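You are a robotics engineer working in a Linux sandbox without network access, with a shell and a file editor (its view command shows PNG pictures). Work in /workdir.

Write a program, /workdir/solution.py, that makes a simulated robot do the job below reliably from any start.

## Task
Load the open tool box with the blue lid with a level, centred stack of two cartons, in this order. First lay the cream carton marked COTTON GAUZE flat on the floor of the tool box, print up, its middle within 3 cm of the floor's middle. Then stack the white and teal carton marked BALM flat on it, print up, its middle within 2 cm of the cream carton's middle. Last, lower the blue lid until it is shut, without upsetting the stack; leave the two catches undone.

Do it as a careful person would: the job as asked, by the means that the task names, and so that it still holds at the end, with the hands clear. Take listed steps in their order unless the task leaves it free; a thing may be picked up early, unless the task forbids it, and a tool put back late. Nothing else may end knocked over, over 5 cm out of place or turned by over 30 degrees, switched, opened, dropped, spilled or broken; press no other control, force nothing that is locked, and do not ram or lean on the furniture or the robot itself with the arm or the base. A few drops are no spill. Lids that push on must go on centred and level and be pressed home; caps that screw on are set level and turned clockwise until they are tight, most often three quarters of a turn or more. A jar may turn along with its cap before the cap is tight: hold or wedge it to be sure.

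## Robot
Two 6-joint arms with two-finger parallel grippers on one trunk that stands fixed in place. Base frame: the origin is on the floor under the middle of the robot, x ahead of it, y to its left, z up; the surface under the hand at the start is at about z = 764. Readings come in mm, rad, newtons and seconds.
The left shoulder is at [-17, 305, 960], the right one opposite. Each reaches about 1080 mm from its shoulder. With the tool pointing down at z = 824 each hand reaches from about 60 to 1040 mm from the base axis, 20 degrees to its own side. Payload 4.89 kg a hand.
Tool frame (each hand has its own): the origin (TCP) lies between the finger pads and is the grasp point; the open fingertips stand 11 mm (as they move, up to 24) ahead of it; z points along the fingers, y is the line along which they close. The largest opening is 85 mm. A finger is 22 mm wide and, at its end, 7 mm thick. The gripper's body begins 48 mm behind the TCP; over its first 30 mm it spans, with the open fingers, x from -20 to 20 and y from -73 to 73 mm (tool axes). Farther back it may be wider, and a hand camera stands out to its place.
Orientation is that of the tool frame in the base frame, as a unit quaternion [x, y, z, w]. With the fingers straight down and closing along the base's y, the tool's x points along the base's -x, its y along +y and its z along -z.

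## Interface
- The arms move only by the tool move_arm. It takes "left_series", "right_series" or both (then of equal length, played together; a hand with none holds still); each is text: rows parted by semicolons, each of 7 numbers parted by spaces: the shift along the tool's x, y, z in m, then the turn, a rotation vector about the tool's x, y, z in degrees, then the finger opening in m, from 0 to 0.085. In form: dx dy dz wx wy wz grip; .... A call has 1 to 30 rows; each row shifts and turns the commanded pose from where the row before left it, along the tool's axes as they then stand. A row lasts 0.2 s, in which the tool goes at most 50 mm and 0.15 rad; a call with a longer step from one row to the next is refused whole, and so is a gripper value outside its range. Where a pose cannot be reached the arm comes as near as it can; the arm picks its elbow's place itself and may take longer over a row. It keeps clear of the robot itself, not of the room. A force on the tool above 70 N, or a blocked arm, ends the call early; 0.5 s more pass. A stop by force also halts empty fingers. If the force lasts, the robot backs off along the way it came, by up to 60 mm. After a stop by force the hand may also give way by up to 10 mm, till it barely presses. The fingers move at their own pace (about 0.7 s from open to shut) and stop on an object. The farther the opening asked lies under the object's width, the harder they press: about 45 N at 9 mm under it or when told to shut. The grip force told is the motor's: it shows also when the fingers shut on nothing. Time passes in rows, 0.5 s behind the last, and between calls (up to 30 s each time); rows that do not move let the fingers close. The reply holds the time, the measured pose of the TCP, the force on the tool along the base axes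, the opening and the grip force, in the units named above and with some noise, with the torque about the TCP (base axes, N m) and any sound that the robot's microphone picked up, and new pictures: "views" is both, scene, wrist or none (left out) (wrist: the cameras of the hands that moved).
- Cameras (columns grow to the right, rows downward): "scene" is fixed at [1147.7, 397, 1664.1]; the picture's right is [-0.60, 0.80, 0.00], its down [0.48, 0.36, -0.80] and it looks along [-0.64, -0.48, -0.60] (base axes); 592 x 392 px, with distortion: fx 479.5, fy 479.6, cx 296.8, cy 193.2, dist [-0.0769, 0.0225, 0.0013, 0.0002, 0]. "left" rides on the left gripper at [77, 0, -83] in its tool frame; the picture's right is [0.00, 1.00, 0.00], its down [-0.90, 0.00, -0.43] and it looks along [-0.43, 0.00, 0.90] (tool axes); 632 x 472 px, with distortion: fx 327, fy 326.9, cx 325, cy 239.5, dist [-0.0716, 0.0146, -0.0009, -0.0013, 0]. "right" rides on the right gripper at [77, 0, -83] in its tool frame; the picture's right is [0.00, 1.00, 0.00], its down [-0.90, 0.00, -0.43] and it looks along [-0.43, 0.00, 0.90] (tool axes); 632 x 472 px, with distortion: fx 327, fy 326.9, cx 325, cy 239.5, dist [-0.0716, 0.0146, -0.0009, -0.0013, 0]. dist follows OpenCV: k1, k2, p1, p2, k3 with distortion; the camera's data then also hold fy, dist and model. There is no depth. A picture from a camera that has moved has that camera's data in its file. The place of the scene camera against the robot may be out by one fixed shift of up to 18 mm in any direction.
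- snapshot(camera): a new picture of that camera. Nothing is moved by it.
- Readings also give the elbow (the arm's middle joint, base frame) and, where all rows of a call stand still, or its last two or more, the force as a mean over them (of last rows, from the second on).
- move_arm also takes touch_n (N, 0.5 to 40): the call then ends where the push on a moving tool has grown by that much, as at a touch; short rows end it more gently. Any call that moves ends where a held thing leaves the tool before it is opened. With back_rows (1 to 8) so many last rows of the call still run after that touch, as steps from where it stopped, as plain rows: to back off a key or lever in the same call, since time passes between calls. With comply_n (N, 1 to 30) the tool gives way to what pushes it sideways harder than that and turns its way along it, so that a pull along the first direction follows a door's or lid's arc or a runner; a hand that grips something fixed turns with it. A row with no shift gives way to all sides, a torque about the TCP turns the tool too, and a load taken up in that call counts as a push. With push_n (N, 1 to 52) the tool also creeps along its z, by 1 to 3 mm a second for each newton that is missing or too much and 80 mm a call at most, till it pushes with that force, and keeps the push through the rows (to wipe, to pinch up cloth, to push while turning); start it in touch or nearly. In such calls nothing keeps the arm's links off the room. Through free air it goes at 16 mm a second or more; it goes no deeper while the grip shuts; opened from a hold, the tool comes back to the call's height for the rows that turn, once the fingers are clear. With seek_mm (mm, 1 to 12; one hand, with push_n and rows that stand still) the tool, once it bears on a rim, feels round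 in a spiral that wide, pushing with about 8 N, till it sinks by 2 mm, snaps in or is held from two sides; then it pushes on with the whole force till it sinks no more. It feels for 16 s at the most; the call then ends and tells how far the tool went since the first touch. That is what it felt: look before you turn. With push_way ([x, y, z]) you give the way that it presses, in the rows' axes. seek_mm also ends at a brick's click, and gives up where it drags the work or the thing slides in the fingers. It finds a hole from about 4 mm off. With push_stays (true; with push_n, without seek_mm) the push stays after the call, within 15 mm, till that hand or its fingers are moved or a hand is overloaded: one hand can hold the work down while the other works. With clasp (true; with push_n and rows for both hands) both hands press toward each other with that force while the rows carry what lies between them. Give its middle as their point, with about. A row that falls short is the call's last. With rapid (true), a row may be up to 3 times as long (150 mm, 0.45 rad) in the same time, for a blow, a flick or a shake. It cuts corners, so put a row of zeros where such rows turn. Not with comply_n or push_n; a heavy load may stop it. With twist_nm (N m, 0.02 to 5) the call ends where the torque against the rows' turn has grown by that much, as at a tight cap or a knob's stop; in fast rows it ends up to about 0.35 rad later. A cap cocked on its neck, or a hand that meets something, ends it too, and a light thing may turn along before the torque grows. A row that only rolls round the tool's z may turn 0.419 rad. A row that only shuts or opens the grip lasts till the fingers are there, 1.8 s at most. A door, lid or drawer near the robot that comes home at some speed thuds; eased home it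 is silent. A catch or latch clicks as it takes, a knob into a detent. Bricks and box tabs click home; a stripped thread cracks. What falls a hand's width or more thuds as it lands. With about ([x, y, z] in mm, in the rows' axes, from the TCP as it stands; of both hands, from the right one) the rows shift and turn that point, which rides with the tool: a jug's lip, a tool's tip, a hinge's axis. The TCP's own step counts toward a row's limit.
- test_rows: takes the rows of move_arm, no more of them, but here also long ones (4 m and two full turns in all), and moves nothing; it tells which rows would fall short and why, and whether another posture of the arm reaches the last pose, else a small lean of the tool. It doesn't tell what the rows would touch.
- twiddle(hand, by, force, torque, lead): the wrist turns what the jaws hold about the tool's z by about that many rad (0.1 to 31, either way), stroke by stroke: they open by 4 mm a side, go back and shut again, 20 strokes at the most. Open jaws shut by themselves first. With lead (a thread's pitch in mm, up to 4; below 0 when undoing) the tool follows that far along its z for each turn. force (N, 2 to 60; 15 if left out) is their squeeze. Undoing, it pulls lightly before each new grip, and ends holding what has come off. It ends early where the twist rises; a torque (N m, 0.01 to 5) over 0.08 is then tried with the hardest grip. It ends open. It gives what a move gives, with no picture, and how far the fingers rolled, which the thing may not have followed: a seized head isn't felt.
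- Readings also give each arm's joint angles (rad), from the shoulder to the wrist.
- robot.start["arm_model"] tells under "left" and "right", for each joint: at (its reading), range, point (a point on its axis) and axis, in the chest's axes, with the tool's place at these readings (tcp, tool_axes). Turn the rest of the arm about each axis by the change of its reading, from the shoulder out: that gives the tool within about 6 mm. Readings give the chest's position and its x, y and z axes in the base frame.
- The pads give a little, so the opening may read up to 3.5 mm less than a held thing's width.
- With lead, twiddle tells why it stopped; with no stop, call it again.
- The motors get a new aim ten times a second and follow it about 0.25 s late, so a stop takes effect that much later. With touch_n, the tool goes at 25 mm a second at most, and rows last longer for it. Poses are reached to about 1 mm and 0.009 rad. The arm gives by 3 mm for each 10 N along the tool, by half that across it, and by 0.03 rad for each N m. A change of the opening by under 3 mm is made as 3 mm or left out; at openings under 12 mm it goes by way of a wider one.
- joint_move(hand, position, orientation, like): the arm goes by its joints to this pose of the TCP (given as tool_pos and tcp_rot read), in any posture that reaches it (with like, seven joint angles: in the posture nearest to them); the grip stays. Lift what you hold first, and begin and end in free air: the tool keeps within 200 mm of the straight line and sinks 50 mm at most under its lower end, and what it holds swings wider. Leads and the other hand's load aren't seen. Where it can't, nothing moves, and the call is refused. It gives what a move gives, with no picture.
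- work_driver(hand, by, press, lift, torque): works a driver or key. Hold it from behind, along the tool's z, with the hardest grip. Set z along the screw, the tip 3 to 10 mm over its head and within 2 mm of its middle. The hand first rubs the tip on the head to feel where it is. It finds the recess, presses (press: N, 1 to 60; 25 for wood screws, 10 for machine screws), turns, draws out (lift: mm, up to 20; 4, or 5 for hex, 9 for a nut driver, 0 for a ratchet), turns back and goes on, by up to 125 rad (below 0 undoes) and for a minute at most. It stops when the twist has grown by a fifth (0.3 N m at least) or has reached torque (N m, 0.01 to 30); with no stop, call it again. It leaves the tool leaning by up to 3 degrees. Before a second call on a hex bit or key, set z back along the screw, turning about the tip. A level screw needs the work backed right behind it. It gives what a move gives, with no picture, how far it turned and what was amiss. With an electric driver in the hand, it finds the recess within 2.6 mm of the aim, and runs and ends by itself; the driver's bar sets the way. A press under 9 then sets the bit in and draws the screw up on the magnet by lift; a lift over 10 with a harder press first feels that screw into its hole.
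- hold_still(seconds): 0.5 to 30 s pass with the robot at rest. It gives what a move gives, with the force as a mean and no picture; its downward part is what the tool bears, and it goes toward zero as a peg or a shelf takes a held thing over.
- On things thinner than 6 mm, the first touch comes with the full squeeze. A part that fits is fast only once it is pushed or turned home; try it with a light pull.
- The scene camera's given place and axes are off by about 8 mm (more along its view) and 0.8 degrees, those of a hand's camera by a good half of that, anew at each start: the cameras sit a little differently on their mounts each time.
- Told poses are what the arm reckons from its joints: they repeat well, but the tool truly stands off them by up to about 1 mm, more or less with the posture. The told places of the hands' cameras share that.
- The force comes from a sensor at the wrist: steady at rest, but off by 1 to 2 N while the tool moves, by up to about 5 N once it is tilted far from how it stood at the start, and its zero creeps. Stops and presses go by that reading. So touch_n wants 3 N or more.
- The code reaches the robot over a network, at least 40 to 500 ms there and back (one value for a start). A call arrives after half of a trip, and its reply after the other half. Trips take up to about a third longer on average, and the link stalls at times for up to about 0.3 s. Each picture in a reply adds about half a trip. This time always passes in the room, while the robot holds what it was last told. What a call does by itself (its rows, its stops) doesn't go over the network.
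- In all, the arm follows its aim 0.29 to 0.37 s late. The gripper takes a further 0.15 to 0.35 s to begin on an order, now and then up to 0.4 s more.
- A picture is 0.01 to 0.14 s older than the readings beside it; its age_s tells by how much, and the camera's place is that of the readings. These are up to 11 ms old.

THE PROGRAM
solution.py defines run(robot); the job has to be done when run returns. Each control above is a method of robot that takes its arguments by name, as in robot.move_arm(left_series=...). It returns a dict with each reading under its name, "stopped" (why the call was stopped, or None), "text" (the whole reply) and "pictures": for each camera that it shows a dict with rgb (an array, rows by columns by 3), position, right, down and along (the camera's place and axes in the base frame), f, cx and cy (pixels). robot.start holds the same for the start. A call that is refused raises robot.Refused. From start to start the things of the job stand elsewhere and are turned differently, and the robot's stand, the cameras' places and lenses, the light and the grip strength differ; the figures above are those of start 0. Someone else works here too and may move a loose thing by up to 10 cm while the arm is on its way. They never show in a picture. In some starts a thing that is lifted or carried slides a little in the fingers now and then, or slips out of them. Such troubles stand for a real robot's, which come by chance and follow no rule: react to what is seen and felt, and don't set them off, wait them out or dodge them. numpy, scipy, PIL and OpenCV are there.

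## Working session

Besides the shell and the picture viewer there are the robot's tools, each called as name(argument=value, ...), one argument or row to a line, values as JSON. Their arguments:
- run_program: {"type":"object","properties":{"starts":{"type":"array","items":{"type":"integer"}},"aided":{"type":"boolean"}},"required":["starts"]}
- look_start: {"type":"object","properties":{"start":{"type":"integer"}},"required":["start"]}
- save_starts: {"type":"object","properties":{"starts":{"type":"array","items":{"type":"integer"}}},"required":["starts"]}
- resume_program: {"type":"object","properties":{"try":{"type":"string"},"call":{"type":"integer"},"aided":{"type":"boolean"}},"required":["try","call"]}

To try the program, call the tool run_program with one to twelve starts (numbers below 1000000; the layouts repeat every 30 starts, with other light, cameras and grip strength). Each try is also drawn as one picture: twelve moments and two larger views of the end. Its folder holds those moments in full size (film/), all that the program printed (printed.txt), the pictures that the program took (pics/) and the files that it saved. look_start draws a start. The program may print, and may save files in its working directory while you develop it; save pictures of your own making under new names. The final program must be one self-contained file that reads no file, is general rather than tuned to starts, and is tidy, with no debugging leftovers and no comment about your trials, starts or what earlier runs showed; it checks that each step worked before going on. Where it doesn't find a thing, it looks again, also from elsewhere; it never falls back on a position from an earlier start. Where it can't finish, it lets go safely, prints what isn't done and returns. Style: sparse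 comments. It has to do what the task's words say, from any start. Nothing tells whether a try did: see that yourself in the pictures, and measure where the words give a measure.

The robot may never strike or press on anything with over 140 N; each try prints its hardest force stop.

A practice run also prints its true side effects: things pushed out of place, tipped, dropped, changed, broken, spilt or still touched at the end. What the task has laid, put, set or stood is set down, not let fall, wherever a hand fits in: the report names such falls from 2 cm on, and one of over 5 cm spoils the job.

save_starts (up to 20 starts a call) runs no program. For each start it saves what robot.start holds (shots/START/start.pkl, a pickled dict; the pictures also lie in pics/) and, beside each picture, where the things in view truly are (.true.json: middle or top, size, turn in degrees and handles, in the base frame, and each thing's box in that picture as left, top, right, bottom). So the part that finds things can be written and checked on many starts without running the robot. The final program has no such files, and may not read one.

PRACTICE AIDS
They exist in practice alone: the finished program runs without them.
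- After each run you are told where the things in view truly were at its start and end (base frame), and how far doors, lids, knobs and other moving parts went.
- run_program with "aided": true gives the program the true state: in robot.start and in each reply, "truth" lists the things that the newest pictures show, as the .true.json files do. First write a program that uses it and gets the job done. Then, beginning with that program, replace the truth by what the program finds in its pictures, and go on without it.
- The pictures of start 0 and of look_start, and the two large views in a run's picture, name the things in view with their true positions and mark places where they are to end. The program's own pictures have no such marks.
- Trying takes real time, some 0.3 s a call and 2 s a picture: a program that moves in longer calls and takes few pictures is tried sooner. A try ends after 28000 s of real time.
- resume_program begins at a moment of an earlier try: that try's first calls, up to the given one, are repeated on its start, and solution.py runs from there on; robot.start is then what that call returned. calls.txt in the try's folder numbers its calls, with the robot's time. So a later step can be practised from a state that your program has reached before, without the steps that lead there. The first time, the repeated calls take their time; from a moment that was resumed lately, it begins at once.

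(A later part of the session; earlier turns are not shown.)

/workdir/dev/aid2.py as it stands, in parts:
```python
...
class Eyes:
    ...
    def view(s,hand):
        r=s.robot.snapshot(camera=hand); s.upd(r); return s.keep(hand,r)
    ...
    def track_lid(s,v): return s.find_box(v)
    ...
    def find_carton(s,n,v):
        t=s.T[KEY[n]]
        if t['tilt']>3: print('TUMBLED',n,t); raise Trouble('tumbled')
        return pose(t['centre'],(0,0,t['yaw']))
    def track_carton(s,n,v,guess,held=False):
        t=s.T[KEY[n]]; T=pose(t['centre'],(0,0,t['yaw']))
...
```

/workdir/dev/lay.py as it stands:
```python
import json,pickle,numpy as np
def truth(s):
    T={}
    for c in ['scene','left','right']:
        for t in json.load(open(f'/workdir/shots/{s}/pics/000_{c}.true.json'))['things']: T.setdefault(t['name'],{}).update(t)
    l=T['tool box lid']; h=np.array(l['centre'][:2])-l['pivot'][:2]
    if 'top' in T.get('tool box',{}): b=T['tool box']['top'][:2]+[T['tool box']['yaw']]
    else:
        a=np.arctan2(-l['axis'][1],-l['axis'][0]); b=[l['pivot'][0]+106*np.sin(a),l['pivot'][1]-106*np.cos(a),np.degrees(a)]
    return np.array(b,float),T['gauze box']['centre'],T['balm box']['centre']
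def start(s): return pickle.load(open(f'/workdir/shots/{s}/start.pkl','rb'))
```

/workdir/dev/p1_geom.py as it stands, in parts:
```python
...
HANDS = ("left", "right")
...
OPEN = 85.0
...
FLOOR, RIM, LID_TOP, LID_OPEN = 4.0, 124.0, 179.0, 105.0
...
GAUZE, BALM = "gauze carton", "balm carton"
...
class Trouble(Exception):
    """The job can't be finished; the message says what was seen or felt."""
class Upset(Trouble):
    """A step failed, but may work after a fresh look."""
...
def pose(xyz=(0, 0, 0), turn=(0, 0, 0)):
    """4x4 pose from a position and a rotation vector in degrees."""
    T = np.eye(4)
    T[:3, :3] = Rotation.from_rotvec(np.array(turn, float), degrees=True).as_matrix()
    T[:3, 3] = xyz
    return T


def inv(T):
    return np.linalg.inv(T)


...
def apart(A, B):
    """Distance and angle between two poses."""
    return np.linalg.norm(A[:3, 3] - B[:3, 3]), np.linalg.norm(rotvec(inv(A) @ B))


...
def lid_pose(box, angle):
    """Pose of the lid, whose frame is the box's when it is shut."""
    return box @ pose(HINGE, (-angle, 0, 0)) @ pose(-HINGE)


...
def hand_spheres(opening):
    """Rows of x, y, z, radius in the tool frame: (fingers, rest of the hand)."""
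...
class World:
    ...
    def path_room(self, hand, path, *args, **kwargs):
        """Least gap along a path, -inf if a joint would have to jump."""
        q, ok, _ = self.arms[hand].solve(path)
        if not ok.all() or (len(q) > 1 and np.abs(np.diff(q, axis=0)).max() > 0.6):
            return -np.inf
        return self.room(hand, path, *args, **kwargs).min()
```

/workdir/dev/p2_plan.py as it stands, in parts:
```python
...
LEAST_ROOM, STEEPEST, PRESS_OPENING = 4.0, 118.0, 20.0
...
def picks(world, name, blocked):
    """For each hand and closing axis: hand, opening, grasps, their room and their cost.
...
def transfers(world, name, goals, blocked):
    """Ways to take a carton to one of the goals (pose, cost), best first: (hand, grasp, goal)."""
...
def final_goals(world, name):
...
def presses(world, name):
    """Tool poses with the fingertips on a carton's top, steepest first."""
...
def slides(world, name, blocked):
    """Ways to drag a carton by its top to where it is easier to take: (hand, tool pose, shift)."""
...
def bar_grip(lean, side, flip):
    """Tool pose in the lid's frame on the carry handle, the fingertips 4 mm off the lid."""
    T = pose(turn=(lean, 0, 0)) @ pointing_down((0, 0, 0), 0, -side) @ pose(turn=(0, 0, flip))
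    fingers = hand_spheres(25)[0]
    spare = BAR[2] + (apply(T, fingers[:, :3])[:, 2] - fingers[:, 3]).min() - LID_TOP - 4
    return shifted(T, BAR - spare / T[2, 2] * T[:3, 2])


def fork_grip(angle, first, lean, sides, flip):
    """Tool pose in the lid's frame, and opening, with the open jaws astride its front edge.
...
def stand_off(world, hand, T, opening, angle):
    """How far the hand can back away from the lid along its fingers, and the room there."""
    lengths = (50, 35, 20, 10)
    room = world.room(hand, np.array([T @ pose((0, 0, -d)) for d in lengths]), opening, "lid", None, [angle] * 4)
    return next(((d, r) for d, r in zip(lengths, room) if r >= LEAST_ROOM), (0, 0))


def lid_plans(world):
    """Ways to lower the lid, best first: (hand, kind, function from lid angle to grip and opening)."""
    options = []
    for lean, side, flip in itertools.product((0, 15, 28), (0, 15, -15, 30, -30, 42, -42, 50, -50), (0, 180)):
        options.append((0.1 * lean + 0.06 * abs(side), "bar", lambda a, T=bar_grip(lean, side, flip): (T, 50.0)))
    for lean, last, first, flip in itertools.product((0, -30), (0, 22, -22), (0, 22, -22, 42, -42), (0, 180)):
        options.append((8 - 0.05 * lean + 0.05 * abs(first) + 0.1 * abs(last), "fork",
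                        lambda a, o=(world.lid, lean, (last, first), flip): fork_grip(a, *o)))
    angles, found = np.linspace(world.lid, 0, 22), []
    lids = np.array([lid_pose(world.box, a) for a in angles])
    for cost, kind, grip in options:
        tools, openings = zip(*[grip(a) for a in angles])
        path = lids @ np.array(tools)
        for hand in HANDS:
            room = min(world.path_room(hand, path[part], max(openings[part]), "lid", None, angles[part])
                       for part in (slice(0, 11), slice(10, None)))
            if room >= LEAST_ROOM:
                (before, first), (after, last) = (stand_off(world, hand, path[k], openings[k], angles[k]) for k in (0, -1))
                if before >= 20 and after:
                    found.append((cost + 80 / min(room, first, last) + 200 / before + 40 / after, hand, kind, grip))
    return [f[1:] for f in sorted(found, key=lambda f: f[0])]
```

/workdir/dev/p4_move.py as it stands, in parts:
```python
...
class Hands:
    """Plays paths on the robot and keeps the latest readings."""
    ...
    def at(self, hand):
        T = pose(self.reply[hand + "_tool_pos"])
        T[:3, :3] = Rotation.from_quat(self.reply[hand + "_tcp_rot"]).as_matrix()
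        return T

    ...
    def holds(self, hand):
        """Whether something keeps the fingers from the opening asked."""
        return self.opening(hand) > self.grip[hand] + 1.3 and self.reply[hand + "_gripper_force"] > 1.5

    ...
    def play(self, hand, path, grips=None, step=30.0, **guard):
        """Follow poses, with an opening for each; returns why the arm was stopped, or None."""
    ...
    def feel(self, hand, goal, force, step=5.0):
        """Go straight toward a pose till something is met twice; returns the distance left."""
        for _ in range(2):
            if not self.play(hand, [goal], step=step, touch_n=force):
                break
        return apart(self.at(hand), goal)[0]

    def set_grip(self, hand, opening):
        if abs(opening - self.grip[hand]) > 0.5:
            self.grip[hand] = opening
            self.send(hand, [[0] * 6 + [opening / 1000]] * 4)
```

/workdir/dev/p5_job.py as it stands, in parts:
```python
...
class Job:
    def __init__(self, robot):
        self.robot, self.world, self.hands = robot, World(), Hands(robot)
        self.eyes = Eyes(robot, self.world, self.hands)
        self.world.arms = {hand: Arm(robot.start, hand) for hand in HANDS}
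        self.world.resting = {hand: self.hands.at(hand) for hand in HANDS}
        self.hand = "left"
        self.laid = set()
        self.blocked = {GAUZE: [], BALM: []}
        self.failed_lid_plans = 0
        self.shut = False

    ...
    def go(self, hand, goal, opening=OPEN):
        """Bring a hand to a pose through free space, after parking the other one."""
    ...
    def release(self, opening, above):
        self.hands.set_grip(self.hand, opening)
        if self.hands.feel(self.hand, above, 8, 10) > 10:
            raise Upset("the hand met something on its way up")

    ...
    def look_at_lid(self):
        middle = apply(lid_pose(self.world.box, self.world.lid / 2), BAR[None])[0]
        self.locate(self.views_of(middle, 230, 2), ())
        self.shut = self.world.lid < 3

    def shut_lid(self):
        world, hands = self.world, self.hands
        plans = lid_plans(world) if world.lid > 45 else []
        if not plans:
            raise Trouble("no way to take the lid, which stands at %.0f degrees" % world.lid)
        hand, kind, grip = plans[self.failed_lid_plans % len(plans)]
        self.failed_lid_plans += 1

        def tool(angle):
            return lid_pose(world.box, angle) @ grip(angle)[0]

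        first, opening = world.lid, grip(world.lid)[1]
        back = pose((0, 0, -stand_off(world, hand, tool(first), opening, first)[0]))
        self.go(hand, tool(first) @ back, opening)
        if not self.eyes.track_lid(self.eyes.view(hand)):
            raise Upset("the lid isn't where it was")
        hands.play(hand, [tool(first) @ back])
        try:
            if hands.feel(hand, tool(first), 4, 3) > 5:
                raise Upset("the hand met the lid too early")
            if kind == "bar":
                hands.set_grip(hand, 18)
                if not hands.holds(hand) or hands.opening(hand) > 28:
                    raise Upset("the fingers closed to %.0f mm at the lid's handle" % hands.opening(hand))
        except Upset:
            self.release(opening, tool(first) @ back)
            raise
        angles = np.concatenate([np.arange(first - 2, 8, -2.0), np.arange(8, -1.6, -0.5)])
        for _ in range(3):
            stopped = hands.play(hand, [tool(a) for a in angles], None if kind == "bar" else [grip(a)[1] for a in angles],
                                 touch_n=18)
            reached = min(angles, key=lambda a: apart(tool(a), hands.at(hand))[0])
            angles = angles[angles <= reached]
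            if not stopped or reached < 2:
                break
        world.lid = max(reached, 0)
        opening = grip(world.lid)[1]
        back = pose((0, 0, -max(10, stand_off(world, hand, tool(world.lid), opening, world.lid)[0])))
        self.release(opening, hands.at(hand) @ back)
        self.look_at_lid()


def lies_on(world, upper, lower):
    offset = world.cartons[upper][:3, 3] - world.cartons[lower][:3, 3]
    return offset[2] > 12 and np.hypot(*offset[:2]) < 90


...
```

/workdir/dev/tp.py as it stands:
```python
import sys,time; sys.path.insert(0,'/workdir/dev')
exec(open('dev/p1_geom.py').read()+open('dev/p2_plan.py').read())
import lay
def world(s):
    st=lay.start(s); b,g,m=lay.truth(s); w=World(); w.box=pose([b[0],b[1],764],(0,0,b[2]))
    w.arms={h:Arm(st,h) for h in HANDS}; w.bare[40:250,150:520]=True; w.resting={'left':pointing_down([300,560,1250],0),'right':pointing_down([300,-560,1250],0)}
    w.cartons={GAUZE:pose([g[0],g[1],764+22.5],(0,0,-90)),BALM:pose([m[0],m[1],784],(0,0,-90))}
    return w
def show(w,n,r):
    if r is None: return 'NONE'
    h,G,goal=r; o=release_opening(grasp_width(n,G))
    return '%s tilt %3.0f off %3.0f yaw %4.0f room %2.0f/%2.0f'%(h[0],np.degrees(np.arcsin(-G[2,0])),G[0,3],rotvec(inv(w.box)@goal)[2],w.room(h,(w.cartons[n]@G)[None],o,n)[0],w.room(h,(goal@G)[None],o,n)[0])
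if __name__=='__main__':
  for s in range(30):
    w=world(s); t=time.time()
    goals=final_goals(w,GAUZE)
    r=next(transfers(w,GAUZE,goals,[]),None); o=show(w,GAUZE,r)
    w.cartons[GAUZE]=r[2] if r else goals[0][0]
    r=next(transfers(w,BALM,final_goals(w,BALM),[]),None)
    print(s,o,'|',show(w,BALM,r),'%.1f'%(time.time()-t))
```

run_program(
  starts=[0,2,5,12],
  aided=true,
)

```text
start 0: the program ran to its end; ended at 221 s after 76 calls; force stops 0; side effects: none; picture: runs/011_start0/film.png
truly, at the start (base frame, mm): gauze box middle [273.0, 6.0, 786.0], turned -90.0 degrees; tool box top [684.0, -231.0, 768.0], turned 169.0 degrees; balm box middle [265.0, 250.0, 784.0], turned -90.0 degrees; tool box lid middle [651.0, -403.0, 983.0], turned to 105.0 degrees (shut 0.0, open 105.0); right tool box catch middle [599.0, -78.0, 855.0], turned to 100.0 degrees (shut 0.0, open 100.0)
truly, at the end (base frame, mm): gauze box middle [686.0, -226.0, 790.0], turned 169.0 degrees; balm box middle [686.0, -226.0, 833.0], turned 169.0 degrees; tool box lid middle [686.0, -224.0, 930.0], turned to -0.0 degrees (shut 0.0, open 105.0)
truly, parts that move: tool box lid turns from 0 (shut) to 105 (open) degrees: 105 at the start, 0 to 105 on the way, -0 at the end; right tool box catch turns from 0 (shut) to 100 (open) degrees: 100 at the start, 100 to 100 on the way, 100 at the end; left tool box catch turns from 0 (shut) to 100 (open) degrees: 100 at the start, 100 to 100 on the way, 100 at the end; spray bottle trigger turns from 0 (shut) to 20 (open) degrees: -0 at the start, -0 to -0 on the way, -0 at the end
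held gauz [ 1.1 -0.6 -0. ] 0 0
Looking again: the hand met something on its way to the balm carton
held balm [ 0.7  0.4 -6.5] 2 0
t 180+2.6 stopped in row 7 (right hand): the held thing left the tool; t of 23 [ 647. -428. 1001.] 
BOX MOVED [ 684. -231.] [ 685. -226.]
Done.

start 2: the program ran to its end; ended at 175 s after 59 calls; force stops 0; side effects: none; picture: runs/011_start2/film.png
truly, at the start (base frame, mm): gauze box middle [419.0, -19.0, 786.0], turned -90.0 degrees; tool box top [750.0, -90.0, 768.0], turned 180.0 degrees; balm box middle [339.0, 25.0, 784.0], turned -90.0 degrees; tool box lid middle [750.0, -265.0, 983.0], turned to 105.0 degrees (shut 0.0, open 105.0)
truly, at the end (base frame, mm): gauze box middle [749.0, -100.0, 790.0], turned 179.0 degrees; balm box middle [750.0, -100.0, 833.0], turned -180.0 degrees; tool box lid middle [749.0, -97.0, 930.0], turned to -0.0 degrees (shut 0.0, open 105.0)
truly, parts that move: tool box lid turns from 0 (shut) to 105 (open) degrees: 105 at the start, -0 to 105 on the way, -0 at the end; right tool box catch turns from 0 (shut) to 100 (open) degrees: 100 at the start, 100 to 100 on the way, 100 at the end; left tool box catch turns from 0 (shut) to 100 (open) degrees: 100 at the start, 100 to 100 on the way, 100 at the end; spray bottle trigger turns from 0 (shut) to 20 (open) degrees: -0 at the start, -0 to -0 on the way, -0 at the end
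held gauz [ 0.4  0.3 -0.7] 1 0
held balm [ 0.5 -0.7 -1.1] 0 0
t 142+6.2 stopped in row 23 (right hand): the held thing left the tool;  of 23 [ 748. -101.  999.] 
t 148+5.6  of 24 [750. -79. 978.] ['heard: thud']
BOX MOVED [750. -90.] [ 749. -100.]
Done.

start 5: the program ran to its end; ended at 248 s after 78 calls; force stops 0; side effects: none; picture: runs/011_start5/film.png
truly, at the start (base frame, mm): gauze box middle [443.0, -105.0, 786.0], turned -90.0 degrees; balm box middle [288.0, 302.0, 784.0], turned -90.0 degrees; tool box lid middle [488.0, -34.0, 983.0], turned to 105.0 degrees (shut 0.0, open 105.0)
truly, at the end (base frame, mm): tool box lid middle [664.0, -46.0, 930.0], turned to -0.0 degrees (shut 0.0, open 105.0)
truly, parts that move: tool box lid turns from 0 (shut) to 105 (open) degrees: 105 at the start, -0 to 105 on the way, -0 at the end; left tool box catch turns from 0 (shut) to 100 (open) degrees: 100 at the start, 100 to 100 on the way, 100 at the end; right tool box catch turns from 0 (shut) to 100 (open) degrees: 100 at the start, 100 to 100 on the way, 100 at the end; spray bottle trigger turns from 0 (shut) to 20 (open) degrees: -0 at the start, -0 to -0 on the way, -0 at the end
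held gauz [-0.7  0.1 -0. ] 0 0
held balm [ 0.1 -0.1  0.5] 1 0
Done.

start 12: the program ran to its end; ended at 200 s after 74 calls; force stops 0; side effects: none; picture: runs/011_start12/film.png
truly, at the start (base frame, mm): gauze box middle [283.0, -55.0, 786.0], turned -90.0 degrees; tool box top [614.0, -35.0, 768.0], turned -169.0 degrees; balm box middle [352.0, 380.0, 784.0], turned -90.0 degrees; tool box lid middle [649.0, -206.0, 983.0], turned to 105.0 degrees (shut 0.0, open 105.0)
truly, at the end (base frame, mm): gauze box middle [615.0, -37.0, 790.0], turned -169.0 degrees; balm box middle [615.0, -37.0, 833.0], turned -169.0 degrees; tool box lid middle [614.0, -34.0, 930.0], turned to -0.0 degrees (shut 0.0, open 105.0)
truly, parts that move: tool box lid turns from 0 (shut) to 105 (open) degrees: 105 at the start, -0 to 105 on the way, -0 at the end; right tool box catch turns from 0 (shut) to 100 (open) degrees: 100 at the start, 100 to 100 on the way, 100 at the end; left tool box catch turns from 0 (shut) to 100 (open) degrees: 100 at the start, 100 to 100 on the way, 100 at the end; spray bottle trigger turns from 0 (shut) to 20 (open) degrees: -0 at the start, -0 to -0 on the way, -0 at the end
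t 43+1.9 stopped in row 7 (left hand): the held thing left the tool; th of 25 [283. -54. 916.] 
Looking again: the gauze carton slipped out of the fingers
held gauz [-0.7 -0.  -6.6] 0 0
held balm [-0.5  0.1 -4.1] 0 0
Done.
```

```bash
cd /workdir; cat > dev/tl6.py <<'E'
exec(open('dev/tp.py').read().split("if __name__")[0])
def count(w,first,last,opts):
    angles=np.linspace(first,last,22); lids=np.array([lid_pose(w.box,a) for a in angles]); out=[]
    for o,g in opts:
        tools,op=zip(*[g(a) for a in angles]); path=lids@np.array(tools)
        for h in HANDS:
            room=min(w.path_room(h,path[p],max(op[p]),'lid',None,angles[p]) for p in(slice(0,11),slice(10,None)))
            if room>=4:
                (b,f),(a,l)=(stand_off(w,h,path[k],op[k],angles[k]) for k in(0,-1))
                if b>=20 and a: out.append((round(min(room,f,l)),h[0],o))
    return out
def forks(first,leans): return [((l,a,b,f),lambda x,o=(first,l,(a,b),f):fork_grip(x,*o)) for l,a,b,f in itertools.product(leans,(0,22,-22),(0,22,-22,42,-42),(0,180))]
def bars(leans): return [((l,s,f),lambda a,T=bar_grip(l,s,f):(T,50.)) for l,s,f in itertools.product(leans,(0,15,-15,30,-30,42,-42),(0,180))]
def sh(r): return '%2d/%2s'%(len(r),max(r)[0] if r else '-')
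for s in range(30):
    w=world(s); w.cartons={}
    print(s,lay.truth(s)[0].round(),'fork',sh(count(w,105,0,forks(105,(0,-30)))),'-45',sh(count(w,105,0,forks(105,(-45,)))),'from78',sh(count(w,78,0,forks(78,(0,)))),sh(count(w,78,0,forks(78,(-20,)))),'tip',sh(count(w,105,76,forks(105,(0,-30)))),'bar',sh(count(w,105,0,bars((0,14)))),'bar78',sh(count(w,78,0,bars((0,)))),sh(count(w,78,0,bars((14,)))))
E
python3 dev/tl6.py
```

```text
0 [ 684. -231.  169.] fork  7/12 -45  0/ - from78  9/11 12/11 tip 21/22 bar  3/13 bar78  3/25  7/25
1 [757. -94. 178.] fork  0/ - -45  0/ - from78  4/11  5/11 tip 13/22 bar  0/ - bar78  3/25  6/25
2 [750. -90. 180.] fork  0/ - -45  0/ - from78  6/11  6/11 tip 13/22 bar  2/11 bar78  4/25  6/25
3 [654.   9. 172.] fork  7/12 -45  0/ - from78  5/11  6/11 tip 58/22 bar  1/25 bar78  5/25 10/25
4 [580. -11. 180.] fork 22/12 -45  0/ - from78 18/11 18/11 tip 54/22 bar  1/ 5 bar78  3/25  7/25
5 [662. -45.  86.] fork  0/ - -45  0/ - from78  0/ -  0/ - tip 80/22 bar  3/ 7 bar78 17/25 18/25
6 [686.   4. 174.] fork  7/12 -45  0/ - from78  5/11  6/11 tip 51/22 bar  4/25 bar78  5/25  8/25
7 [751. -74. 175.] fork  2/11 -45  0/ - from78  5/11  6/11 tip 21/22 bar  3/ 8 bar78  3/25  6/25
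8 [750. -40. 180.] fork  2/ 7 -45  0/ - from78  5/11  7/11 tip 19/22 bar  2/ 8 bar78  3/25  6/25
9 [ 713. -253.  165.] fork  9/ 7 -45  0/ - from78 10/10 10/10 tip 23/22 bar  3/10 bar78  5/25  8/25
10 [696. -51. -23.] fork  8/ 8 -45  0/ - from78 10/11 14/11 tip 24/22 bar  0/ - bar78  0/ -  2/25
11 [750. -40. 180.] fork  2/ 7 -45  0/ - from78  5/11  7/11 tip 19/22 bar  2/ 8 bar78  3/25  6/25
12 [ 614.  -35. -169.] fork 16/12 -45  0/ - from78 19/11 21/11 tip 33/22 bar  0/ - bar78  0/ -  4/25
13 [ 770.  -77. -177.] fork  0/ - -45  0/ - from78  5/11  6/11 tip 12/22 bar  1/ 9 bar78  3/25  5/25
14 [ 664.  -67. -161.] fork 10/12 -45  0/ - from78 13/11 17/11 tip 24/22 bar  0/ - bar78  1/13  3/25
15 [ 646.    8. -170.] fork 10/12 -45  0/ - from78 11/11 15/11 tip 32/22 bar  0/ - bar78  3/25  6/25
16 [ 750. -140.  180.] fork  0/ - -45  0/ - from78  2/11  6/11 tip 16/22 bar  0/ - bar78  4/25  5/25
17 [666. -65. 173.] fork  7/11 -45  0/ - from78  9/11  7/11 tip 41/22 bar  4/12 bar78  3/25  7/25
18 [ 836. -108.  172.] fork  0/ - -45  0/ - from78  1/10  1/ 9 tip 11/22 bar  2/ 8 bar78  4/25  6/25
19 [661. -46. 154.] fork  0/ - -45  0/ - from78  0/ -  0/ - tip 51/22 bar  2/ 5 bar78  7/25 11/25
20 [ 625.  -74. -175.] fork 13/12 -45  0/ - from78 17/11 21/11 tip 30/22 bar  1/17 bar78  1/25  5/25
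21 [ 660. -153.  -30.] fork 14/12 -45  0/ - from78 14/11 16/11 tip 29/22 bar  0/ - bar78  0/ -  2/22
22 [ 700. -200.  175.] fork  6/12 -45  0/ - from78  7/11 12/11 tip 18/22 bar  0/ - bar78  2/25  5/25
23 [689. -15. 177.] fork  9/11 -45  0/ - from78  8/11  7/11 tip 45/22 bar  3/24 bar78  5/25  7/25
24 [750. -90. 180.] fork  0/ - -45  0/ - from78  6/11  6/11 tip 13/22 bar  2/11 bar78  4/25  6/25
25 [750. -40. 180.] fork  2/ 7 -45  0/ - from78  5/11  7/11 tip 19/22 bar  2/ 8 bar78  3/25  6/25
26 [705. -49. -90.] fork  3/ 7 -45  0/ - from78 13/11 22/11 tip  6/ 7 bar  0/ - bar78  0/ -  0/ -
27 [ 882. -178.  169.] fork  0/ - -45  0/ - from78  0/ -  0/ - tip  5/21 bar  2/ 8 bar78  4/25  5/25
28 [ 670. -153. -179.] fork  7/12 -45  0/ - from78  8/11 15/11 tip 20/22 bar  0/ - bar78  1/25  5/25
29 [662. -83. 162.] fork  9/11 -45  0/ - from78  6/10  6/10 tip 54/22 bar  3/ 6 bar78  6/25  9/25
```

```bash
cd /workdir; python3 - <<'E'
s=open('dev/p2_plan.py').read()
s=s.replace("the fingertips 4 mm off the lid.","the fingertips 2 mm off the lid.").replace("- LID_TOP - 4\n","- LID_TOP - 2\n").replace("fingers = hand_spheres(25)[0]","fingers = hand_spheres(22)[0]")
a=s.index('def lid_plans')
s=s[:a]+'''def lid_grips(first):
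    """Ways to take a lid that stands at an angle: cost, kind, last angle, and grip and opening by angle.

    "tip" only brings it upright, where it stays and is easier to reach.
    """
    for lean, side, flip in itertools.product((0, 14), (0, 15, -15, 30, -30, 42, -42), (0, 180)):
        cost = (8 if first < 90 else 30) + 0.5 * lean + 0.06 * abs(side)
        yield cost, "bar", 0, lambda a, T=bar_grip(lean, side, flip): (T, 50.0)
    for lean, end, start, flip in itertools.product((0, -25), (0, 22, -22), (0, 22, -22, 42, -42), (0, 180)):
        cost = -0.1 * lean + 0.06 * abs(start) + 0.15 * abs(end)
        grip = functools.partial(fork_grip, first=first, lean=lean, sides=(end, start), flip=flip)
        if first > 66:
            yield cost, "fork", 0, grip
        if first > 90:
            yield cost + 10, "tip", 77, grip


def lid_plans(world, tries):
    """Ways to lower the lid, best first: (hand, kind, last angle, grip); kinds tried before cost more."""
    found = []
    for cost, kind, last, grip in lid_grips(world.lid):
        angles = np.linspace(world.lid, last, 22)
        tools, openings = zip(*[grip(a) for a in angles])
        path = np.array([lid_pose(world.box, a) @ T for a, T in zip(angles, tools)])
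        for hand in HANDS:
            room = min(world.path_room(hand, path[part], max(openings[part]), "lid", None, angles[part])
                       for part in (slice(0, 11), slice(10, None)))
            if room >= LEAST_ROOM:
                (before, near), (after, far) = (stand_off(world, hand, path[k], openings[k], angles[k]) for k in (0, -1))
                if before >= 20 and after >= (35 if last else 10):
                    total = cost + 25 * tries.count(kind) + 80 / min(room, near, far, 12) + 200 / before + 40 / after
                    found.append((total, hand, kind, last, grip))
    return [f[1:] for f in sorted(found, key=lambda f: f[0])]
'''
open('dev/p2_plan.py','w').write(s)
s=open('dev/p5_job.py').read()
a=s.index('    def shut_lid'); b=s.index('def lies_on')
s=s[:a]+'''    def shut_lid(self):
        world, hands = self.world, self.hands
        plans = lid_plans(world, self.lid_tries)
        if not plans:
            raise Trouble("no way to take the lid, which stands at %.0f degrees" % world.lid)
        hand, kind, last, grip = plans[0]
        self.lid_tries.append(kind)

        def tool(angle):
            return lid_pose(world.box, angle) @ grip(angle)[0]

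        def back(angle):
            return pose((0, 0, -max(10, stand_off(world, hand, tool(angle), grip(angle)[1], angle)[0])))

        first, opening = world.lid, grip(world.lid)[1]
        self.go(hand, tool(first) @ back(first), opening)
        if not self.eyes.track_lid(self.eyes.view(hand)):
            raise Upset("the lid isn't where it was")
        near = tool(first) @ back(first)
        hands.play(hand, [near])
        try:
            if hands.feel(hand, tool(first), 4, 3) > 5:
                raise Upset("the hand met the lid too early")
            if kind == "bar":
                hands.set_grip(hand, 18)
                if not hands.holds(hand) or hands.opening(hand) > 28:
                    raise Upset("the fingers closed to %.0f mm at the lid's handle" % hands.opening(hand))
        except Upset:
            self.release(opening, near)
            raise
        angles = np.concatenate([np.arange(first, 8, -2.0), np.arange(min(first, 8), -1.6, -0.5)])
        angles = angles[angles >= last - 1.6]
        for force in (15, 25, 38):
            openings = None if kind == "bar" else [grip(a)[1] for a in angles]
            stopped = hands.play(hand, [tool(a) for a in angles], openings, touch_n=force)
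            reached = min(angles, key=lambda a: apart(tool(a), hands.at(hand))[0])
            angles = angles[angles <= reached]
            if not stopped or reached < last + 1.5 or (kind == "bar" and not hands.holds(hand)):
                break
        world.lid = max(reached, 0)
        self.release(min(OPEN, grip(world.lid)[1] + 12), hands.at(hand) @ back(world.lid))
        self.look_at_lid()


'''+s[b:]
s=s.replace("self.failed_lid_plans = 0","self.lid_tries = []")
open('dev/p5_job.py','w').write(s)
s=open('dev/aid2.py').read()
s=s.replace("        return pose(t['centre'],(0,0,t['yaw']))\n","        if n in s.w.cartons: print('found',n[:4],t['centre'],t['yaw'])\n        return pose(t['centre'],(0,0,t['yaw']))\n")
s+='''_lp=lid_plans
def lid_plans(w,t):
    p=_lp(w,t); print('lid',w.lid,p[0][:2],getattr(p[0][3],'keywords',None) and list(p[0][3].keywords.values())[1:] or p[0][3](0)[0][:3,2].round(2)); return p
'''
open('dev/aid2.py','w').write(s)
E
cat > dev/tl4.py <<'E'
exec(open('dev/tp.py').read().split("if __name__")[0])
for s in range(30):
    w=world(s); w.cartons={}; t=time.time(); o=[]
    for k in range(2):
        P=lid_plans(w,[]); p=P[0]; o.append((p[0][0],p[1],getattr(p[3],'keywords',None) and list(p[3].keywords.values())[1:] or p[3](0)[0][:3,2].round(1).tolist()))
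        if p[1]!='tip': break
        w.lid=79
    print(s,o,'%.1f'%(time.time()-t))
E
python3 dev/tl4.py; cat dev/p1_geom.py dev/p2_plan.py dev/p4_move.py dev/p5_job.py dev/aid2.py > solution.py; python3 -c "import solution"
```

```text
0 [('r', 'fork', [0, (0, 0), 0])] 0.9
1 [('r', 'tip', [0, (0, 0), 0]), ('l', 'fork', [0, (0, -22), 0])] 1.2
2 [('r', 'tip', [0, (0, 0), 0]), ('l', 'fork', [0, (0, -22), 0])] 1.3
3 [('l', 'fork', [0, (0, -22), 0])] 1.3
4 [('r', 'fork', [0, (0, 0), 0])] 1.4
5 [('l', 'tip', [0, (0, 0), 0]), ('l', 'bar', [0.0, 0.0, -1.0])] 2.0
6 [('l', 'fork', [0, (0, -22), 0])] 1.2
7 [('r', 'fork', [0, (-22, -42), 180])] 0.8
8 [('r', 'tip', [0, (0, 0), 0]), ('l', 'fork', [0, (0, -22), 0])] 1.3
9 [('r', 'fork', [0, (0, 0), 0])] 0.8
10 [('r', 'fork', [-25, (0, 22), 0])] 0.8
11 [('r', 'tip', [0, (0, 0), 0]), ('l', 'fork', [0, (0, -22), 0])] 1.3
12 [('r', 'fork', [0, (0, 0), 0])] 1.3
13 [('r', 'tip', [0, (0, 0), 0]), ('l', 'fork', [0, (0, -22), 0])] 1.2
14 [('r', 'fork', [0, (0, 0), 0])] 1.0
15 [('l', 'fork', [0, (0, -42), 180])] 1.1
16 [('r', 'tip', [0, (0, 0), 0]), ('l', 'fork', [0, (0, -42), 180])] 1.3
17 [('l', 'fork', [-25, (0, -22), 0])] 1.2
18 [('r', 'tip', [0, (0, -22), 0]), ('l', 'fork', [0, (-22, -42), 180])] 0.8
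19 [('r', 'tip', [0, (0, 0), 0]), ('r', 'bar', [-0.3, 0.0, -1.0])] 1.6
20 [('r', 'fork', [0, (0, 0), 0])] 1.1
21 [('r', 'fork', [0, (0, 42), 0])] 1.0
22 [('r', 'fork', [0, (0, 0), 0])] 0.9
23 [('l', 'fork', [-25, (0, -22), 0])] 1.1
24 [('r', 'tip', [0, (0, 0), 0]), ('l', 'fork', [0, (0, -22), 0])] 1.3
25 [('r', 'tip', [0, (0, 0), 0]), ('l', 'fork', [0, (0, -22), 0])] 1.3
26 [('r', 'fork', [-25, (0, -22), 0])] 0.8
27 [('r', 'tip', [0, (0, -22), 0]), ('r', 'bar', [-0.7, 0.0, -0.7])] 0.7
28 [('r', 'fork', [0, (0, 0), 0])] 0.9
29 [('r', 'fork', [0, (-22, 0), 180])] 1.3
```

run_program(
  starts=[1,3,7,10,18,19,20,21,26,27],
  aided=true,
)

```text
start 1: the program ran to its end; ended at 293 s after 103 calls; force stops 0; side effects: none; picture: runs/012_start1/film.png
truly, at the start (base frame, mm): gauze box middle [437.0, 80.0, 786.0], turned -90.0 degrees; tool box top [757.0, -94.0, 768.0], turned 178.0 degrees; balm box middle [292.0, 37.0, 784.0], turned -90.0 degrees; tool box lid middle [752.0, -269.0, 983.0], turned to 105.0 degrees (shut 0.0, open 105.0); right tool box catch middle [649.0, 43.0, 855.0], turned to 100.0 degrees (shut 0.0, open 100.0)
truly, at the end (base frame, mm): tool box lid middle [757.0, -91.0, 930.0], turned to -0.0 degrees (shut 0.0, open 105.0)
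truly, parts that move: tool box lid turns from 0 (shut) to 105 (open) degrees: 105 at the start, -0 to 105 on the way, -0 at the end; right tool box catch turns from 0 (shut) to 100 (open) degrees: 100 at the start, 100 to 100 on the way, 100 at the end; left tool box catch turns from 0 (shut) to 100 (open) degrees: 100 at the start, 100 to 100 on the way, 100 at the end; spray bottle trigger turns from 0 (shut) to 20 (open) degrees: -0 at the start, -0 to -0 on the way, -0 at the end
held gauz [-0.1 -0.5 -4.5] 0 0
t 88+2.8 stopped in row 11 (left hand): the held thing left the tool; t of 30 [315.  30. 968.] ['heard: thud']
Looking again: the balm carton slipped out of the fingers
found balm [292.0, 36.0, 784.0] -90.0
t 125+1.9 stopped in row 6 (left hand): the held thing left the tool; th of 30 [292.  36. 908.] 
Looking again: the balm carton slipped out of the fingers
found balm [292.0, 36.0, 784.0] -90.0
held balm [ -0.3  -0.6 -13.9] 1 0
lid 105.0 ('right', 'tip') [0, (0, 0), 0]
lid 105.0 ('left', 'fork') [-25, (-22, -42), 180]
t 271+3.0  of 7 [746.  29. 951.] ['heard: thud']
Done.

start 3: the program ran to its end; ended at 165 s after 55 calls; force stops 0; side effects: none; picture: runs/012_start3/film.png
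truly, at the start (base frame, mm): gauze box middle [360.0, -74.0, 786.0], turned -90.0 degrees; tool box top [654.0, 9.0, 768.0], turned 172.0 degrees; balm box middle [436.0, 424.0, 784.0], turned -90.0 degrees; tool box lid middle [629.0, -164.0, 983.0], turned to 105.0 degrees (shut 0.0, open 105.0); right tool box catch middle [562.0, 158.0, 855.0], turned to 100.0 degrees (shut 0.0, open 100.0)
truly, at the end (base frame, mm): tool box lid middle [653.0, 11.0, 930.0], turned to -0.0 degrees (shut 0.0, open 105.0)
truly, parts that move: tool box lid turns from 0 (shut) to 105 (open) degrees: 105 at the start, -0 to 105 on the way, -0 at the end; right tool box catch turns from 0 (shut) to 100 (open) degrees: 100 at the start, 100 to 100 on the way, 100 at the end; left tool box catch turns from 0 (shut) to 100 (open) degrees: 100 at the start, 100 to 100 on the way, 100 at the end; spray bottle trigger turns from 0 (shut) to 20 (open) degrees: -0 at the start, -0 to -0 on the way, -0 at the end
held gauz [ 1.2  1.  -3.3] 3 0
held balm [  0.6   0.5 -29.9] 1 0
lid 105.0 ('left', 'fork') [0, (0, -22), 0]
Done.

start 7: the program ran to its end; ended at 189 s after 61 calls; force stops 0; side effects: none; picture: runs/012_start7/film.png
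truly, at the start (base frame, mm): gauze box middle [266.0, 218.0, 786.0], turned -90.0 degrees; tool box top [751.0, -74.0, 768.0], turned 175.0 degrees; balm box middle [346.0, 299.0, 784.0], turned -90.0 degrees; tool box lid middle [737.0, -248.0, 983.0], turned to 105.0 degrees (shut 0.0, open 105.0)
truly, at the end (base frame, mm): gauze box middle [751.0, -74.0, 790.0], turned 176.0 degrees; balm box middle [751.0, -74.0, 833.0], turned 176.0 degrees; tool box lid middle [751.0, -71.0, 930.0], turned to -0.0 degrees (shut 0.0, open 105.0)
truly, parts that move: tool box lid turns from 0 (shut) to 105 (open) degrees: 105 at the start, -0 to 105 on the way, -0 at the end; right tool box catch turns from 0 (shut) to 100 (open) degrees: 100 at the start, 100 to 100 on the way, 100 at the end; left tool box catch turns from 0 (shut) to 100 (open) degrees: 100 at the start, 100 to 100 on the way, 100 at the end; spray bottle trigger turns from 0 (shut) to 20 (open) degrees: -0 at the start, -0 to -0 on the way, -0 at the end
held gauz [ 1.  -1.   0.8] 1 0
held balm [-0.2  0.1  0. ] 1 0
lid 105.0 ('right', 'fork') [0, (-22, -42), 180]
Done.

start 10: the program ran to its end; ended at 174 s after 59 calls; force stops 0; side effects: none; picture: runs/012_start10/film.png
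truly, at the start (base frame, mm): gauze box middle [369.0, 71.0, 786.0], turned -90.0 degrees; tool box top [696.0, -51.0, 768.0], turned -23.0 degrees; balm box middle [328.0, 240.0, 784.0], turned -90.0 degrees; tool box lid middle [765.0, 109.0, 983.0], turned to 105.0 degrees (shut 0.0, open 105.0); left tool box catch middle [540.0, -131.0, 855.0], turned to 100.0 degrees (shut 0.0, open 100.0)
truly, at the end (base frame, mm): gauze box middle [697.0, -51.0, 790.0], turned -23.0 degrees; tool box top [695.0, -50.0, 768.0], turned -23.0 degrees; balm box middle [696.0, -51.0, 833.0], turned -23.0 degrees; tool box lid middle [694.0, -53.0, 930.0], turned to -0.0 degrees (shut 0.0, open 105.0)
truly, parts that move: tool box lid turns from 0 (shut) to 105 (open) degrees: 105 at the start, -0 to 105 on the way, -0 at the end; left tool box catch turns from 0 (shut) to 100 (open) degrees: 100 at the start, 100 to 100 on the way, 100 at the end; right tool box catch turns from 0 (shut) to 100 (open) degrees: 100 at the start, 100 to 100 on the way, 100 at the end; spray bottle trigger turns from 0 (shut) to 20 (open) degrees: -0 at the start, -0 to -0 on the way, -0 at the end
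held gauz [ 0.3 -0.1 -0.2] 0 0
held balm [0.7 0.1 0.6] 0 0
lid 105.0 ('right', 'fork') [-25, (0, 22), 0]
Done.

start 18: the program ran to its end; ended at 244 s after 83 calls; force stops 0; side effects: none; picture: runs/012_start18/film.png
truly, at the start (base frame, mm): gauze box middle [444.0, -26.0, 786.0], turned -90.0 degrees; tool box top [836.0, -108.0, 768.0], turned 172.0 degrees; balm box middle [342.0, 250.0, 784.0], turned -90.0 degrees; tool box lid middle [810.0, -281.0, 983.0], turned to 105.0 degrees (shut 0.0, open 105.0); right tool box catch middle [745.0, 41.0, 855.0], turned to 100.0 degrees (shut 0.0, open 100.0)
truly, at the end (base frame, mm): gauze box middle [835.0, -109.0, 790.0], turned 171.0 degrees; balm box middle [835.0, -109.0, 833.0], turned 171.0 degrees; tool box lid middle [835.0, -106.0, 930.0], turned to -0.0 degrees (shut 0.0, open 105.0)
truly, parts that move: tool box lid turns from 0 (shut) to 105 (open) degrees: 105 at the start, -0 to 105 on the way, -0 at the end; right tool box catch turns from 0 (shut) to 100 (open) degrees: 100 at the start, 100 to 100 on the way, 100 at the end; left tool box catch turns from 0 (shut) to 100 (open) degrees: 100 at the start, 100 to 100 on the way, 100 at the end; spray bottle trigger turns from 0 (shut) to 20 (open) degrees: -0 at the start, -0 to -0 on the way, -0 at the end
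held gauz [-0.   0.6  0.3] 0 0
held balm [-0.5  0.1  0.5] 0 0
lid 105.0 ('right', 'tip') [0, (0, -22), 0]
lid 105.0 ('right', 'tip') [0, (0, -22), 0]
lid 105.0 ('right', 'bar') [-0.67  0.18 -0.72]
Done.

start 19: the program ran to its end; ended at 1077 s after 352 calls; force stops 0; side effects: none; picture: runs/012_start19/film.png
truly, at the start (base frame, mm): gauze box middle [336.0, 18.0, 786.0], turned -90.0 degrees; tool box top [661.0, -46.0, 768.0], turned 154.0 degrees; balm box middle [353.0, 470.0, 784.0], turned -90.0 degrees; tool box lid middle [584.0, -203.0, 983.0], turned to 105.0 degrees (shut 0.0, open 105.0); right tool box catch middle [620.0, 124.0, 855.0], turned to 100.0 degrees (shut 0.0, open 100.0); tool box middle [661.0, -46.0, 825.0], turned 154.0 degrees
truly, at the end (base frame, mm): gauze box middle [664.0, -36.0, 790.0], turned 154.0 degrees; balm box middle [664.0, -36.0, 833.0], turned 154.0 degrees; tool box lid middle [588.0, -194.0, 983.0], turned to 105.0 degrees (shut 0.0, open 105.0)
truly, parts that move: tool box lid turns from 0 (shut) to 105 (open) degrees: 105 at the start, 79 to 105 on the way, 105 at the end; right tool box catch turns from 0 (shut) to 100 (open) degrees: 100 at the start, 100 to 100 on the way, 100 at the end; left tool box catch turns from 0 (shut) to 100 (open) degrees: 100 at the start, 100 to 100 on the way, 100 at the end; spray bottle trigger turns from 0 (shut) to 20 (open) degrees: -0 at the start, -0 to -0 on the way, -0 at the end
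held gauz [-0.4 -0.9 -1. ] 0 0
MOVED balm [353. 470. 784.] [416.0, 465.0, 784.0] -91.0
Looking again: the balm carton isn't where it was
found balm [416.0, 465.0, 784.0] -91.0
held balm [ 0.  -1.3 -1.2] 0 0
lid 105.0 ('right', 'tip') [0, (0, 0), 0]
lid 105.0 ('right', 'tip') [0, (0, 0), 0]
lid 105.0 ('right', 'tip') [0, (0, 0), 0]
lid 105.0 ('right', 'tip') [0, (0, 0), 0]
lid 105.0 ('right', 'tip') [0, (0, 0), 0]
lid 105.0 ('right', 'tip') [0, (0, 0), 0]
lid 105.0 ('right', 'tip') [0, (0, 0), 0]
lid 105.0 ('right', 'tip') [0, (0, 0), 0]
lid 105.0 ('right', 'tip') [0, (0, 0), 0]
lid 105.0 ('right', 'tip') [0, (0, 0), 0]
lid 105.0 ('right', 'tip') [0, (0, 0), 0]
lid 105.0 ('right', 'tip') [0, (0, 0), 0]
lid 105.0 ('right', 'tip') [0, (0, 0), 0]
lid 105.0 ('right', 'tip') [0, (0, 0), 0]
lid 105.0 ('right', 'tip') [0, (0, 0), 0]
lid 105.0 ('right', 'tip') [0, (0, 0), 0]
lid 105.0 ('right', 'tip') [0, (0, 0), 0]
lid 105.0 ('right', 'tip') [0, (0, 0), 0]
lid 105.0 ('right', 'tip') [0, (0, 0), 0]
lid 105.0 ('right', 'tip') [0, (0, 0), 0]
lid 105.0 ('right', 'tip') [0, (0, 0), 0]
lid 105.0 ('right', 'tip') [0, (0, 0), 0]
lid 105.0 ('right', 'tip') [0, (0, 0), 0]
lid 105.0 ('right', 'tip') [0, (0, 0), 0]
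lid 105.0 ('right', 'tip') [0, (0, 0), 0]
lid 105.0 ('right', 'tip') [0, (0, 0), 0]
lid 105.0 ('right', 'tip') [0, (0, 0), 0]
Giving up: too many tries failed
Not done: the lid is not shut

start 20: the program ran to its end; ended at 220 s after 70 calls; force stops 0; side effects: none; picture: runs/012_start20/film.png
truly, at the start (base frame, mm): gauze box middle [355.0, -168.0, 786.0], turned -90.0 degrees; tool box top [625.0, -74.0, 768.0], turned -175.0 degrees; balm box middle [357.0, 375.0, 784.0], turned -90.0 degrees; tool box lid middle [640.0, -248.0, 983.0], turned to 105.0 degrees (shut 0.0, open 105.0); right tool box catch middle [502.0, 51.0, 855.0], turned to 100.0 degrees (shut 0.0, open 100.0)
truly, at the end (base frame, mm): gauze box middle [626.0, -75.0, 790.0], turned -176.0 degrees; balm box middle [626.0, -76.0, 833.0], turned -175.0 degrees; tool box lid middle [625.0, -71.0, 930.0], turned to -0.0 degrees (shut 0.0, open 105.0)
truly, parts that move: tool box lid turns from 0 (shut) to 105 (open) degrees: 105 at the start, -0 to 105 on the way, -0 at the end; right tool box catch turns from 0 (shut) to 100 (open) degrees: 100 at the start, 100 to 100 on the way, 100 at the end; left tool box catch turns from 0 (shut) to 100 (open) degrees: 100 at the start, 100 to 100 on the way, 100 at the end
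found gauz [331.0, -127.0, 786.0] -90.0
held gauz [-1.  -0.   0.6] 1 0
held balm [-0.3  0.8 -0.8] 0 0
lid 105.0 ('right', 'fork') [0, (0, 0), 0]
Done.

start 21: the program ran to its end; ended at 198 s after 60 calls; force stops 0; side effects: none; picture: runs/012_start21/film.png
truly, at the start (base frame, mm): gauze box middle [279.0, 22.0, 786.0], turned -90.0 degrees; tool box top [660.0, -153.0, 768.0], turned -30.0 degrees; balm box middle [341.0, 202.0, 784.0], turned -90.0 degrees; tool box lid middle [747.0, -2.0, 983.0], turned to 105.0 degrees (shut 0.0, open 105.0)
truly, at the end (base frame, mm): gauze box middle [659.0, -152.0, 790.0], turned 150.0 degrees; tool box top [660.0, -152.0, 768.0], turned -30.0 degrees; balm box middle [659.0, -153.0, 833.0], turned 150.0 degrees; tool box lid middle [658.0, -154.0, 930.0], turned to -0.0 degrees (shut 0.0, open 105.0)
truly, parts that move: tool box lid turns from 0 (shut) to 105 (open) degrees: 105 at the start, -0 to 105 on the way, -0 at the end; left tool box catch turns from 0 (shut) to 100 (open) degrees: 100 at the start, 100 to 100 on the way, 100 at the end; right tool box catch turns from 0 (shut) to 100 (open) degrees: 100 at the start, 100 to 100 on the way, 100 at the end; spray bottle trigger turns from 0 (shut) to 20 (open) degrees: -0 at the start, -0 to -0 on the way, -0 at the end
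held gauz [ 0.5 -0.6  0.3] 0 0
held balm [ 0.2 -0.4 -1.3] 0 0
lid 105.0 ('right', 'fork') [0, (0, 42), 0]
Done.

start 26: the program ran to its end; ended at 68 s after 24 calls; force stops 0; side effects: none; picture: runs/012_start26/film.png
truly, at the start (base frame, mm): gauze box middle [470.0, 60.0, 786.0], turned -90.0 degrees; tool box top [705.0, -49.0, 768.0], turned -90.0 degrees; balm box middle [329.0, 376.0, 784.0], turned -90.0 degrees; tool box lid middle [880.0, -49.0, 983.0], turned to 105.0 degrees (shut 0.0, open 105.0)
truly, at the end (base frame, mm): gauze box middle [542.0, 92.0, 786.0], turned -87.0 degrees; tool box top [705.0, -49.0, 768.0], turned -90.0 degrees; balm box middle [329.0, 376.0, 784.0], turned -90.0 degrees; tool box lid middle [880.0, -49.0, 983.0], turned to 105.0 degrees (shut 0.0, open 105.0)
truly, parts that move: tool box lid turns from 0 (shut) to 105 (open) degrees: 105 at the start, 105 to 105 on the way, 105 at the end; right tool box catch turns from 0 (shut) to 100 (open) degrees: 100 at the start, 100 to 100 on the way, 100 at the end; left tool box catch turns from 0 (shut) to 100 (open) degrees: 100 at the start, 100 to 100 on the way, 100 at the end
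MOVED gauz [470.  60. 786.] [542.0, 92.0, 786.0] -87.0
Looking again: the gauze carton isn't where it was
found gauz [542.0, 92.0, 786.0] -87.0
Giving up: no way to take the gauze carton
Not done: the gauze carton is not in its place; the balm carton is not in its place; the lid is not shut

start 27: the program ran to its end; ended at 312 s after 112 calls; force stops 0; side effects: none; picture: runs/012_start27/film.png
truly, at the start (base frame, mm): gauze box middle [393.0, 3.0, 786.0], turned -90.0 degrees; tool box top [882.0, -178.0, 768.0], turned 169.0 degrees; balm box middle [271.0, 257.0, 784.0], turned -90.0 degrees; tool box lid middle [849.0, -349.0, 983.0], turned to 105.0 degrees (shut 0.0, open 105.0)
truly, at the end (base frame, mm): gauze box middle [880.0, -178.0, 790.0], turned 169.0 degrees; balm box middle [880.0, -178.0, 833.0], turned 169.0 degrees; tool box lid middle [881.0, -176.0, 930.0], turned to -0.0 degrees (shut 0.0, open 105.0)
truly, parts that move: tool box lid turns from 0 (shut) to 105 (open) degrees: 105 at the start, -0 to 105 on the way, -0 at the end; right tool box catch turns from 0 (shut) to 100 (open) degrees: 100 at the start, 100 to 100 on the way, 100 at the end; spray bottle trigger turns from 0 (shut) to 20 (open) degrees: -0 at the start, -0 to -0 on the way, -0 at the end; left tool box catch turns from 0 (shut) to 100 (open) degrees: 100 at the start, 100 to 100 on the way, 100 at the end
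t 45+3.6 stopped in row 12 (left hand): the held thing left the tool; t of 16 [455. -33. 973.] ['heard: thud']
Looking again: the gauze carton slipped out of the fingers
found gauz [399.0, 2.0, 786.0] -87.0
held gauz [ 1.3  0.1 -4.7] 1 0
MOVED balm [271. 257. 784.] [277.0, 195.0, 784.0] -90.0
Looking again: the balm carton isn't where it was
found balm [277.0, 195.0, 784.0] -90.0
held balm [ 1.3 -0.   0.5] 0 0
lid 105.0 ('right', 'tip') [0, (0, -22), 0]
lid 105.0 ('right', 'tip') [0, (0, -22), 0]
lid 105.0 ('right', 'bar') [-0.67  0.18 -0.72]
Done.
```

```bash
cd /workdir; tail -12 runs/012_start1/calls.txt; cat > /tmp/t.py <<'E'
exec(open('dev/tp.py').read().split("if __name__")[0])
w=world(26); w.cartons[GAUZE]=pose([542,92,786.5],(0,0,-87))
print(min(p[4].min() for p in picks(w,GAUZE,[])),[p[3].max() for p in picks(w,GAUZE,[])])
print(next(transfers(w,GAUZE,final_goals(w,GAUZE),[]),None))
print(next(slides(w,GAUZE,[]),None))
T=np.array(list(presses(w,GAUZE)))
print(w.room('left',T,20,GAUZE).reshape(4,-1).round())
E
python3 /tmp/t.py
cat > /tmp/x.py <<'E'


def run(robot):
    H=Hands(robot); h='left'; box=pose([757,-94,764],(0,0,178))
    def st():
        r=robot.snapshot(camera='scene'); print([x['now'] for x in r['truth'] if x['name']=='tool box lid'],(inv(box)@H.at(h))[:3,3].round(1),H.reply[h+'_wrist_force'],[l for l in H.reply['text'].split('\n') if 'heard' in l])
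    st(); print((lid_pose(np.eye(4),-1.5)@fork_grip(-1.5,105,-25,(-22,-42),180)[0])[:3,3]); robot.snapshot(camera='left')
    for k in range(4):
        H.play(h,[H.at(h)@pose((0,0,-4))],step=2); st()
E
cat dev/p1_geom.py dev/p2_plan.py dev/p4_move.py /tmp/x.py > solution.py
```

```text
92 245.7 s move_arm
93 250.1 s move_arm
94 258.1 s move_arm
95 265.2 s move_arm
96 270.9 s move_arm
97 273.9 s move_arm
98 280.1 s move_arm
99 280.3 s snapshot
100 283.9 s move_arm
101 284.1 s snapshot
102 288.5 s move_arm
103 292.7 s move_arm
17.45866266461097 [np.float64(4.597124466314767), np.float64(-0.8687620417345947)]
None
None
[[-10. -27. -25.  -8.   1. -inf -10. -27. -25.  -8.   1.   1.]
 [ -2. -18. -27. -17. -14. -inf -19. -25. -16.  -4.   7.   5.]
 [  2.  -7. -26. -26. -28. -inf -25. -24. -10.  -5.  10.   9.]
 [  5.  -1. -18. -27. -28. -inf -inf -24. -15.  -3.  12.  11.]]
```

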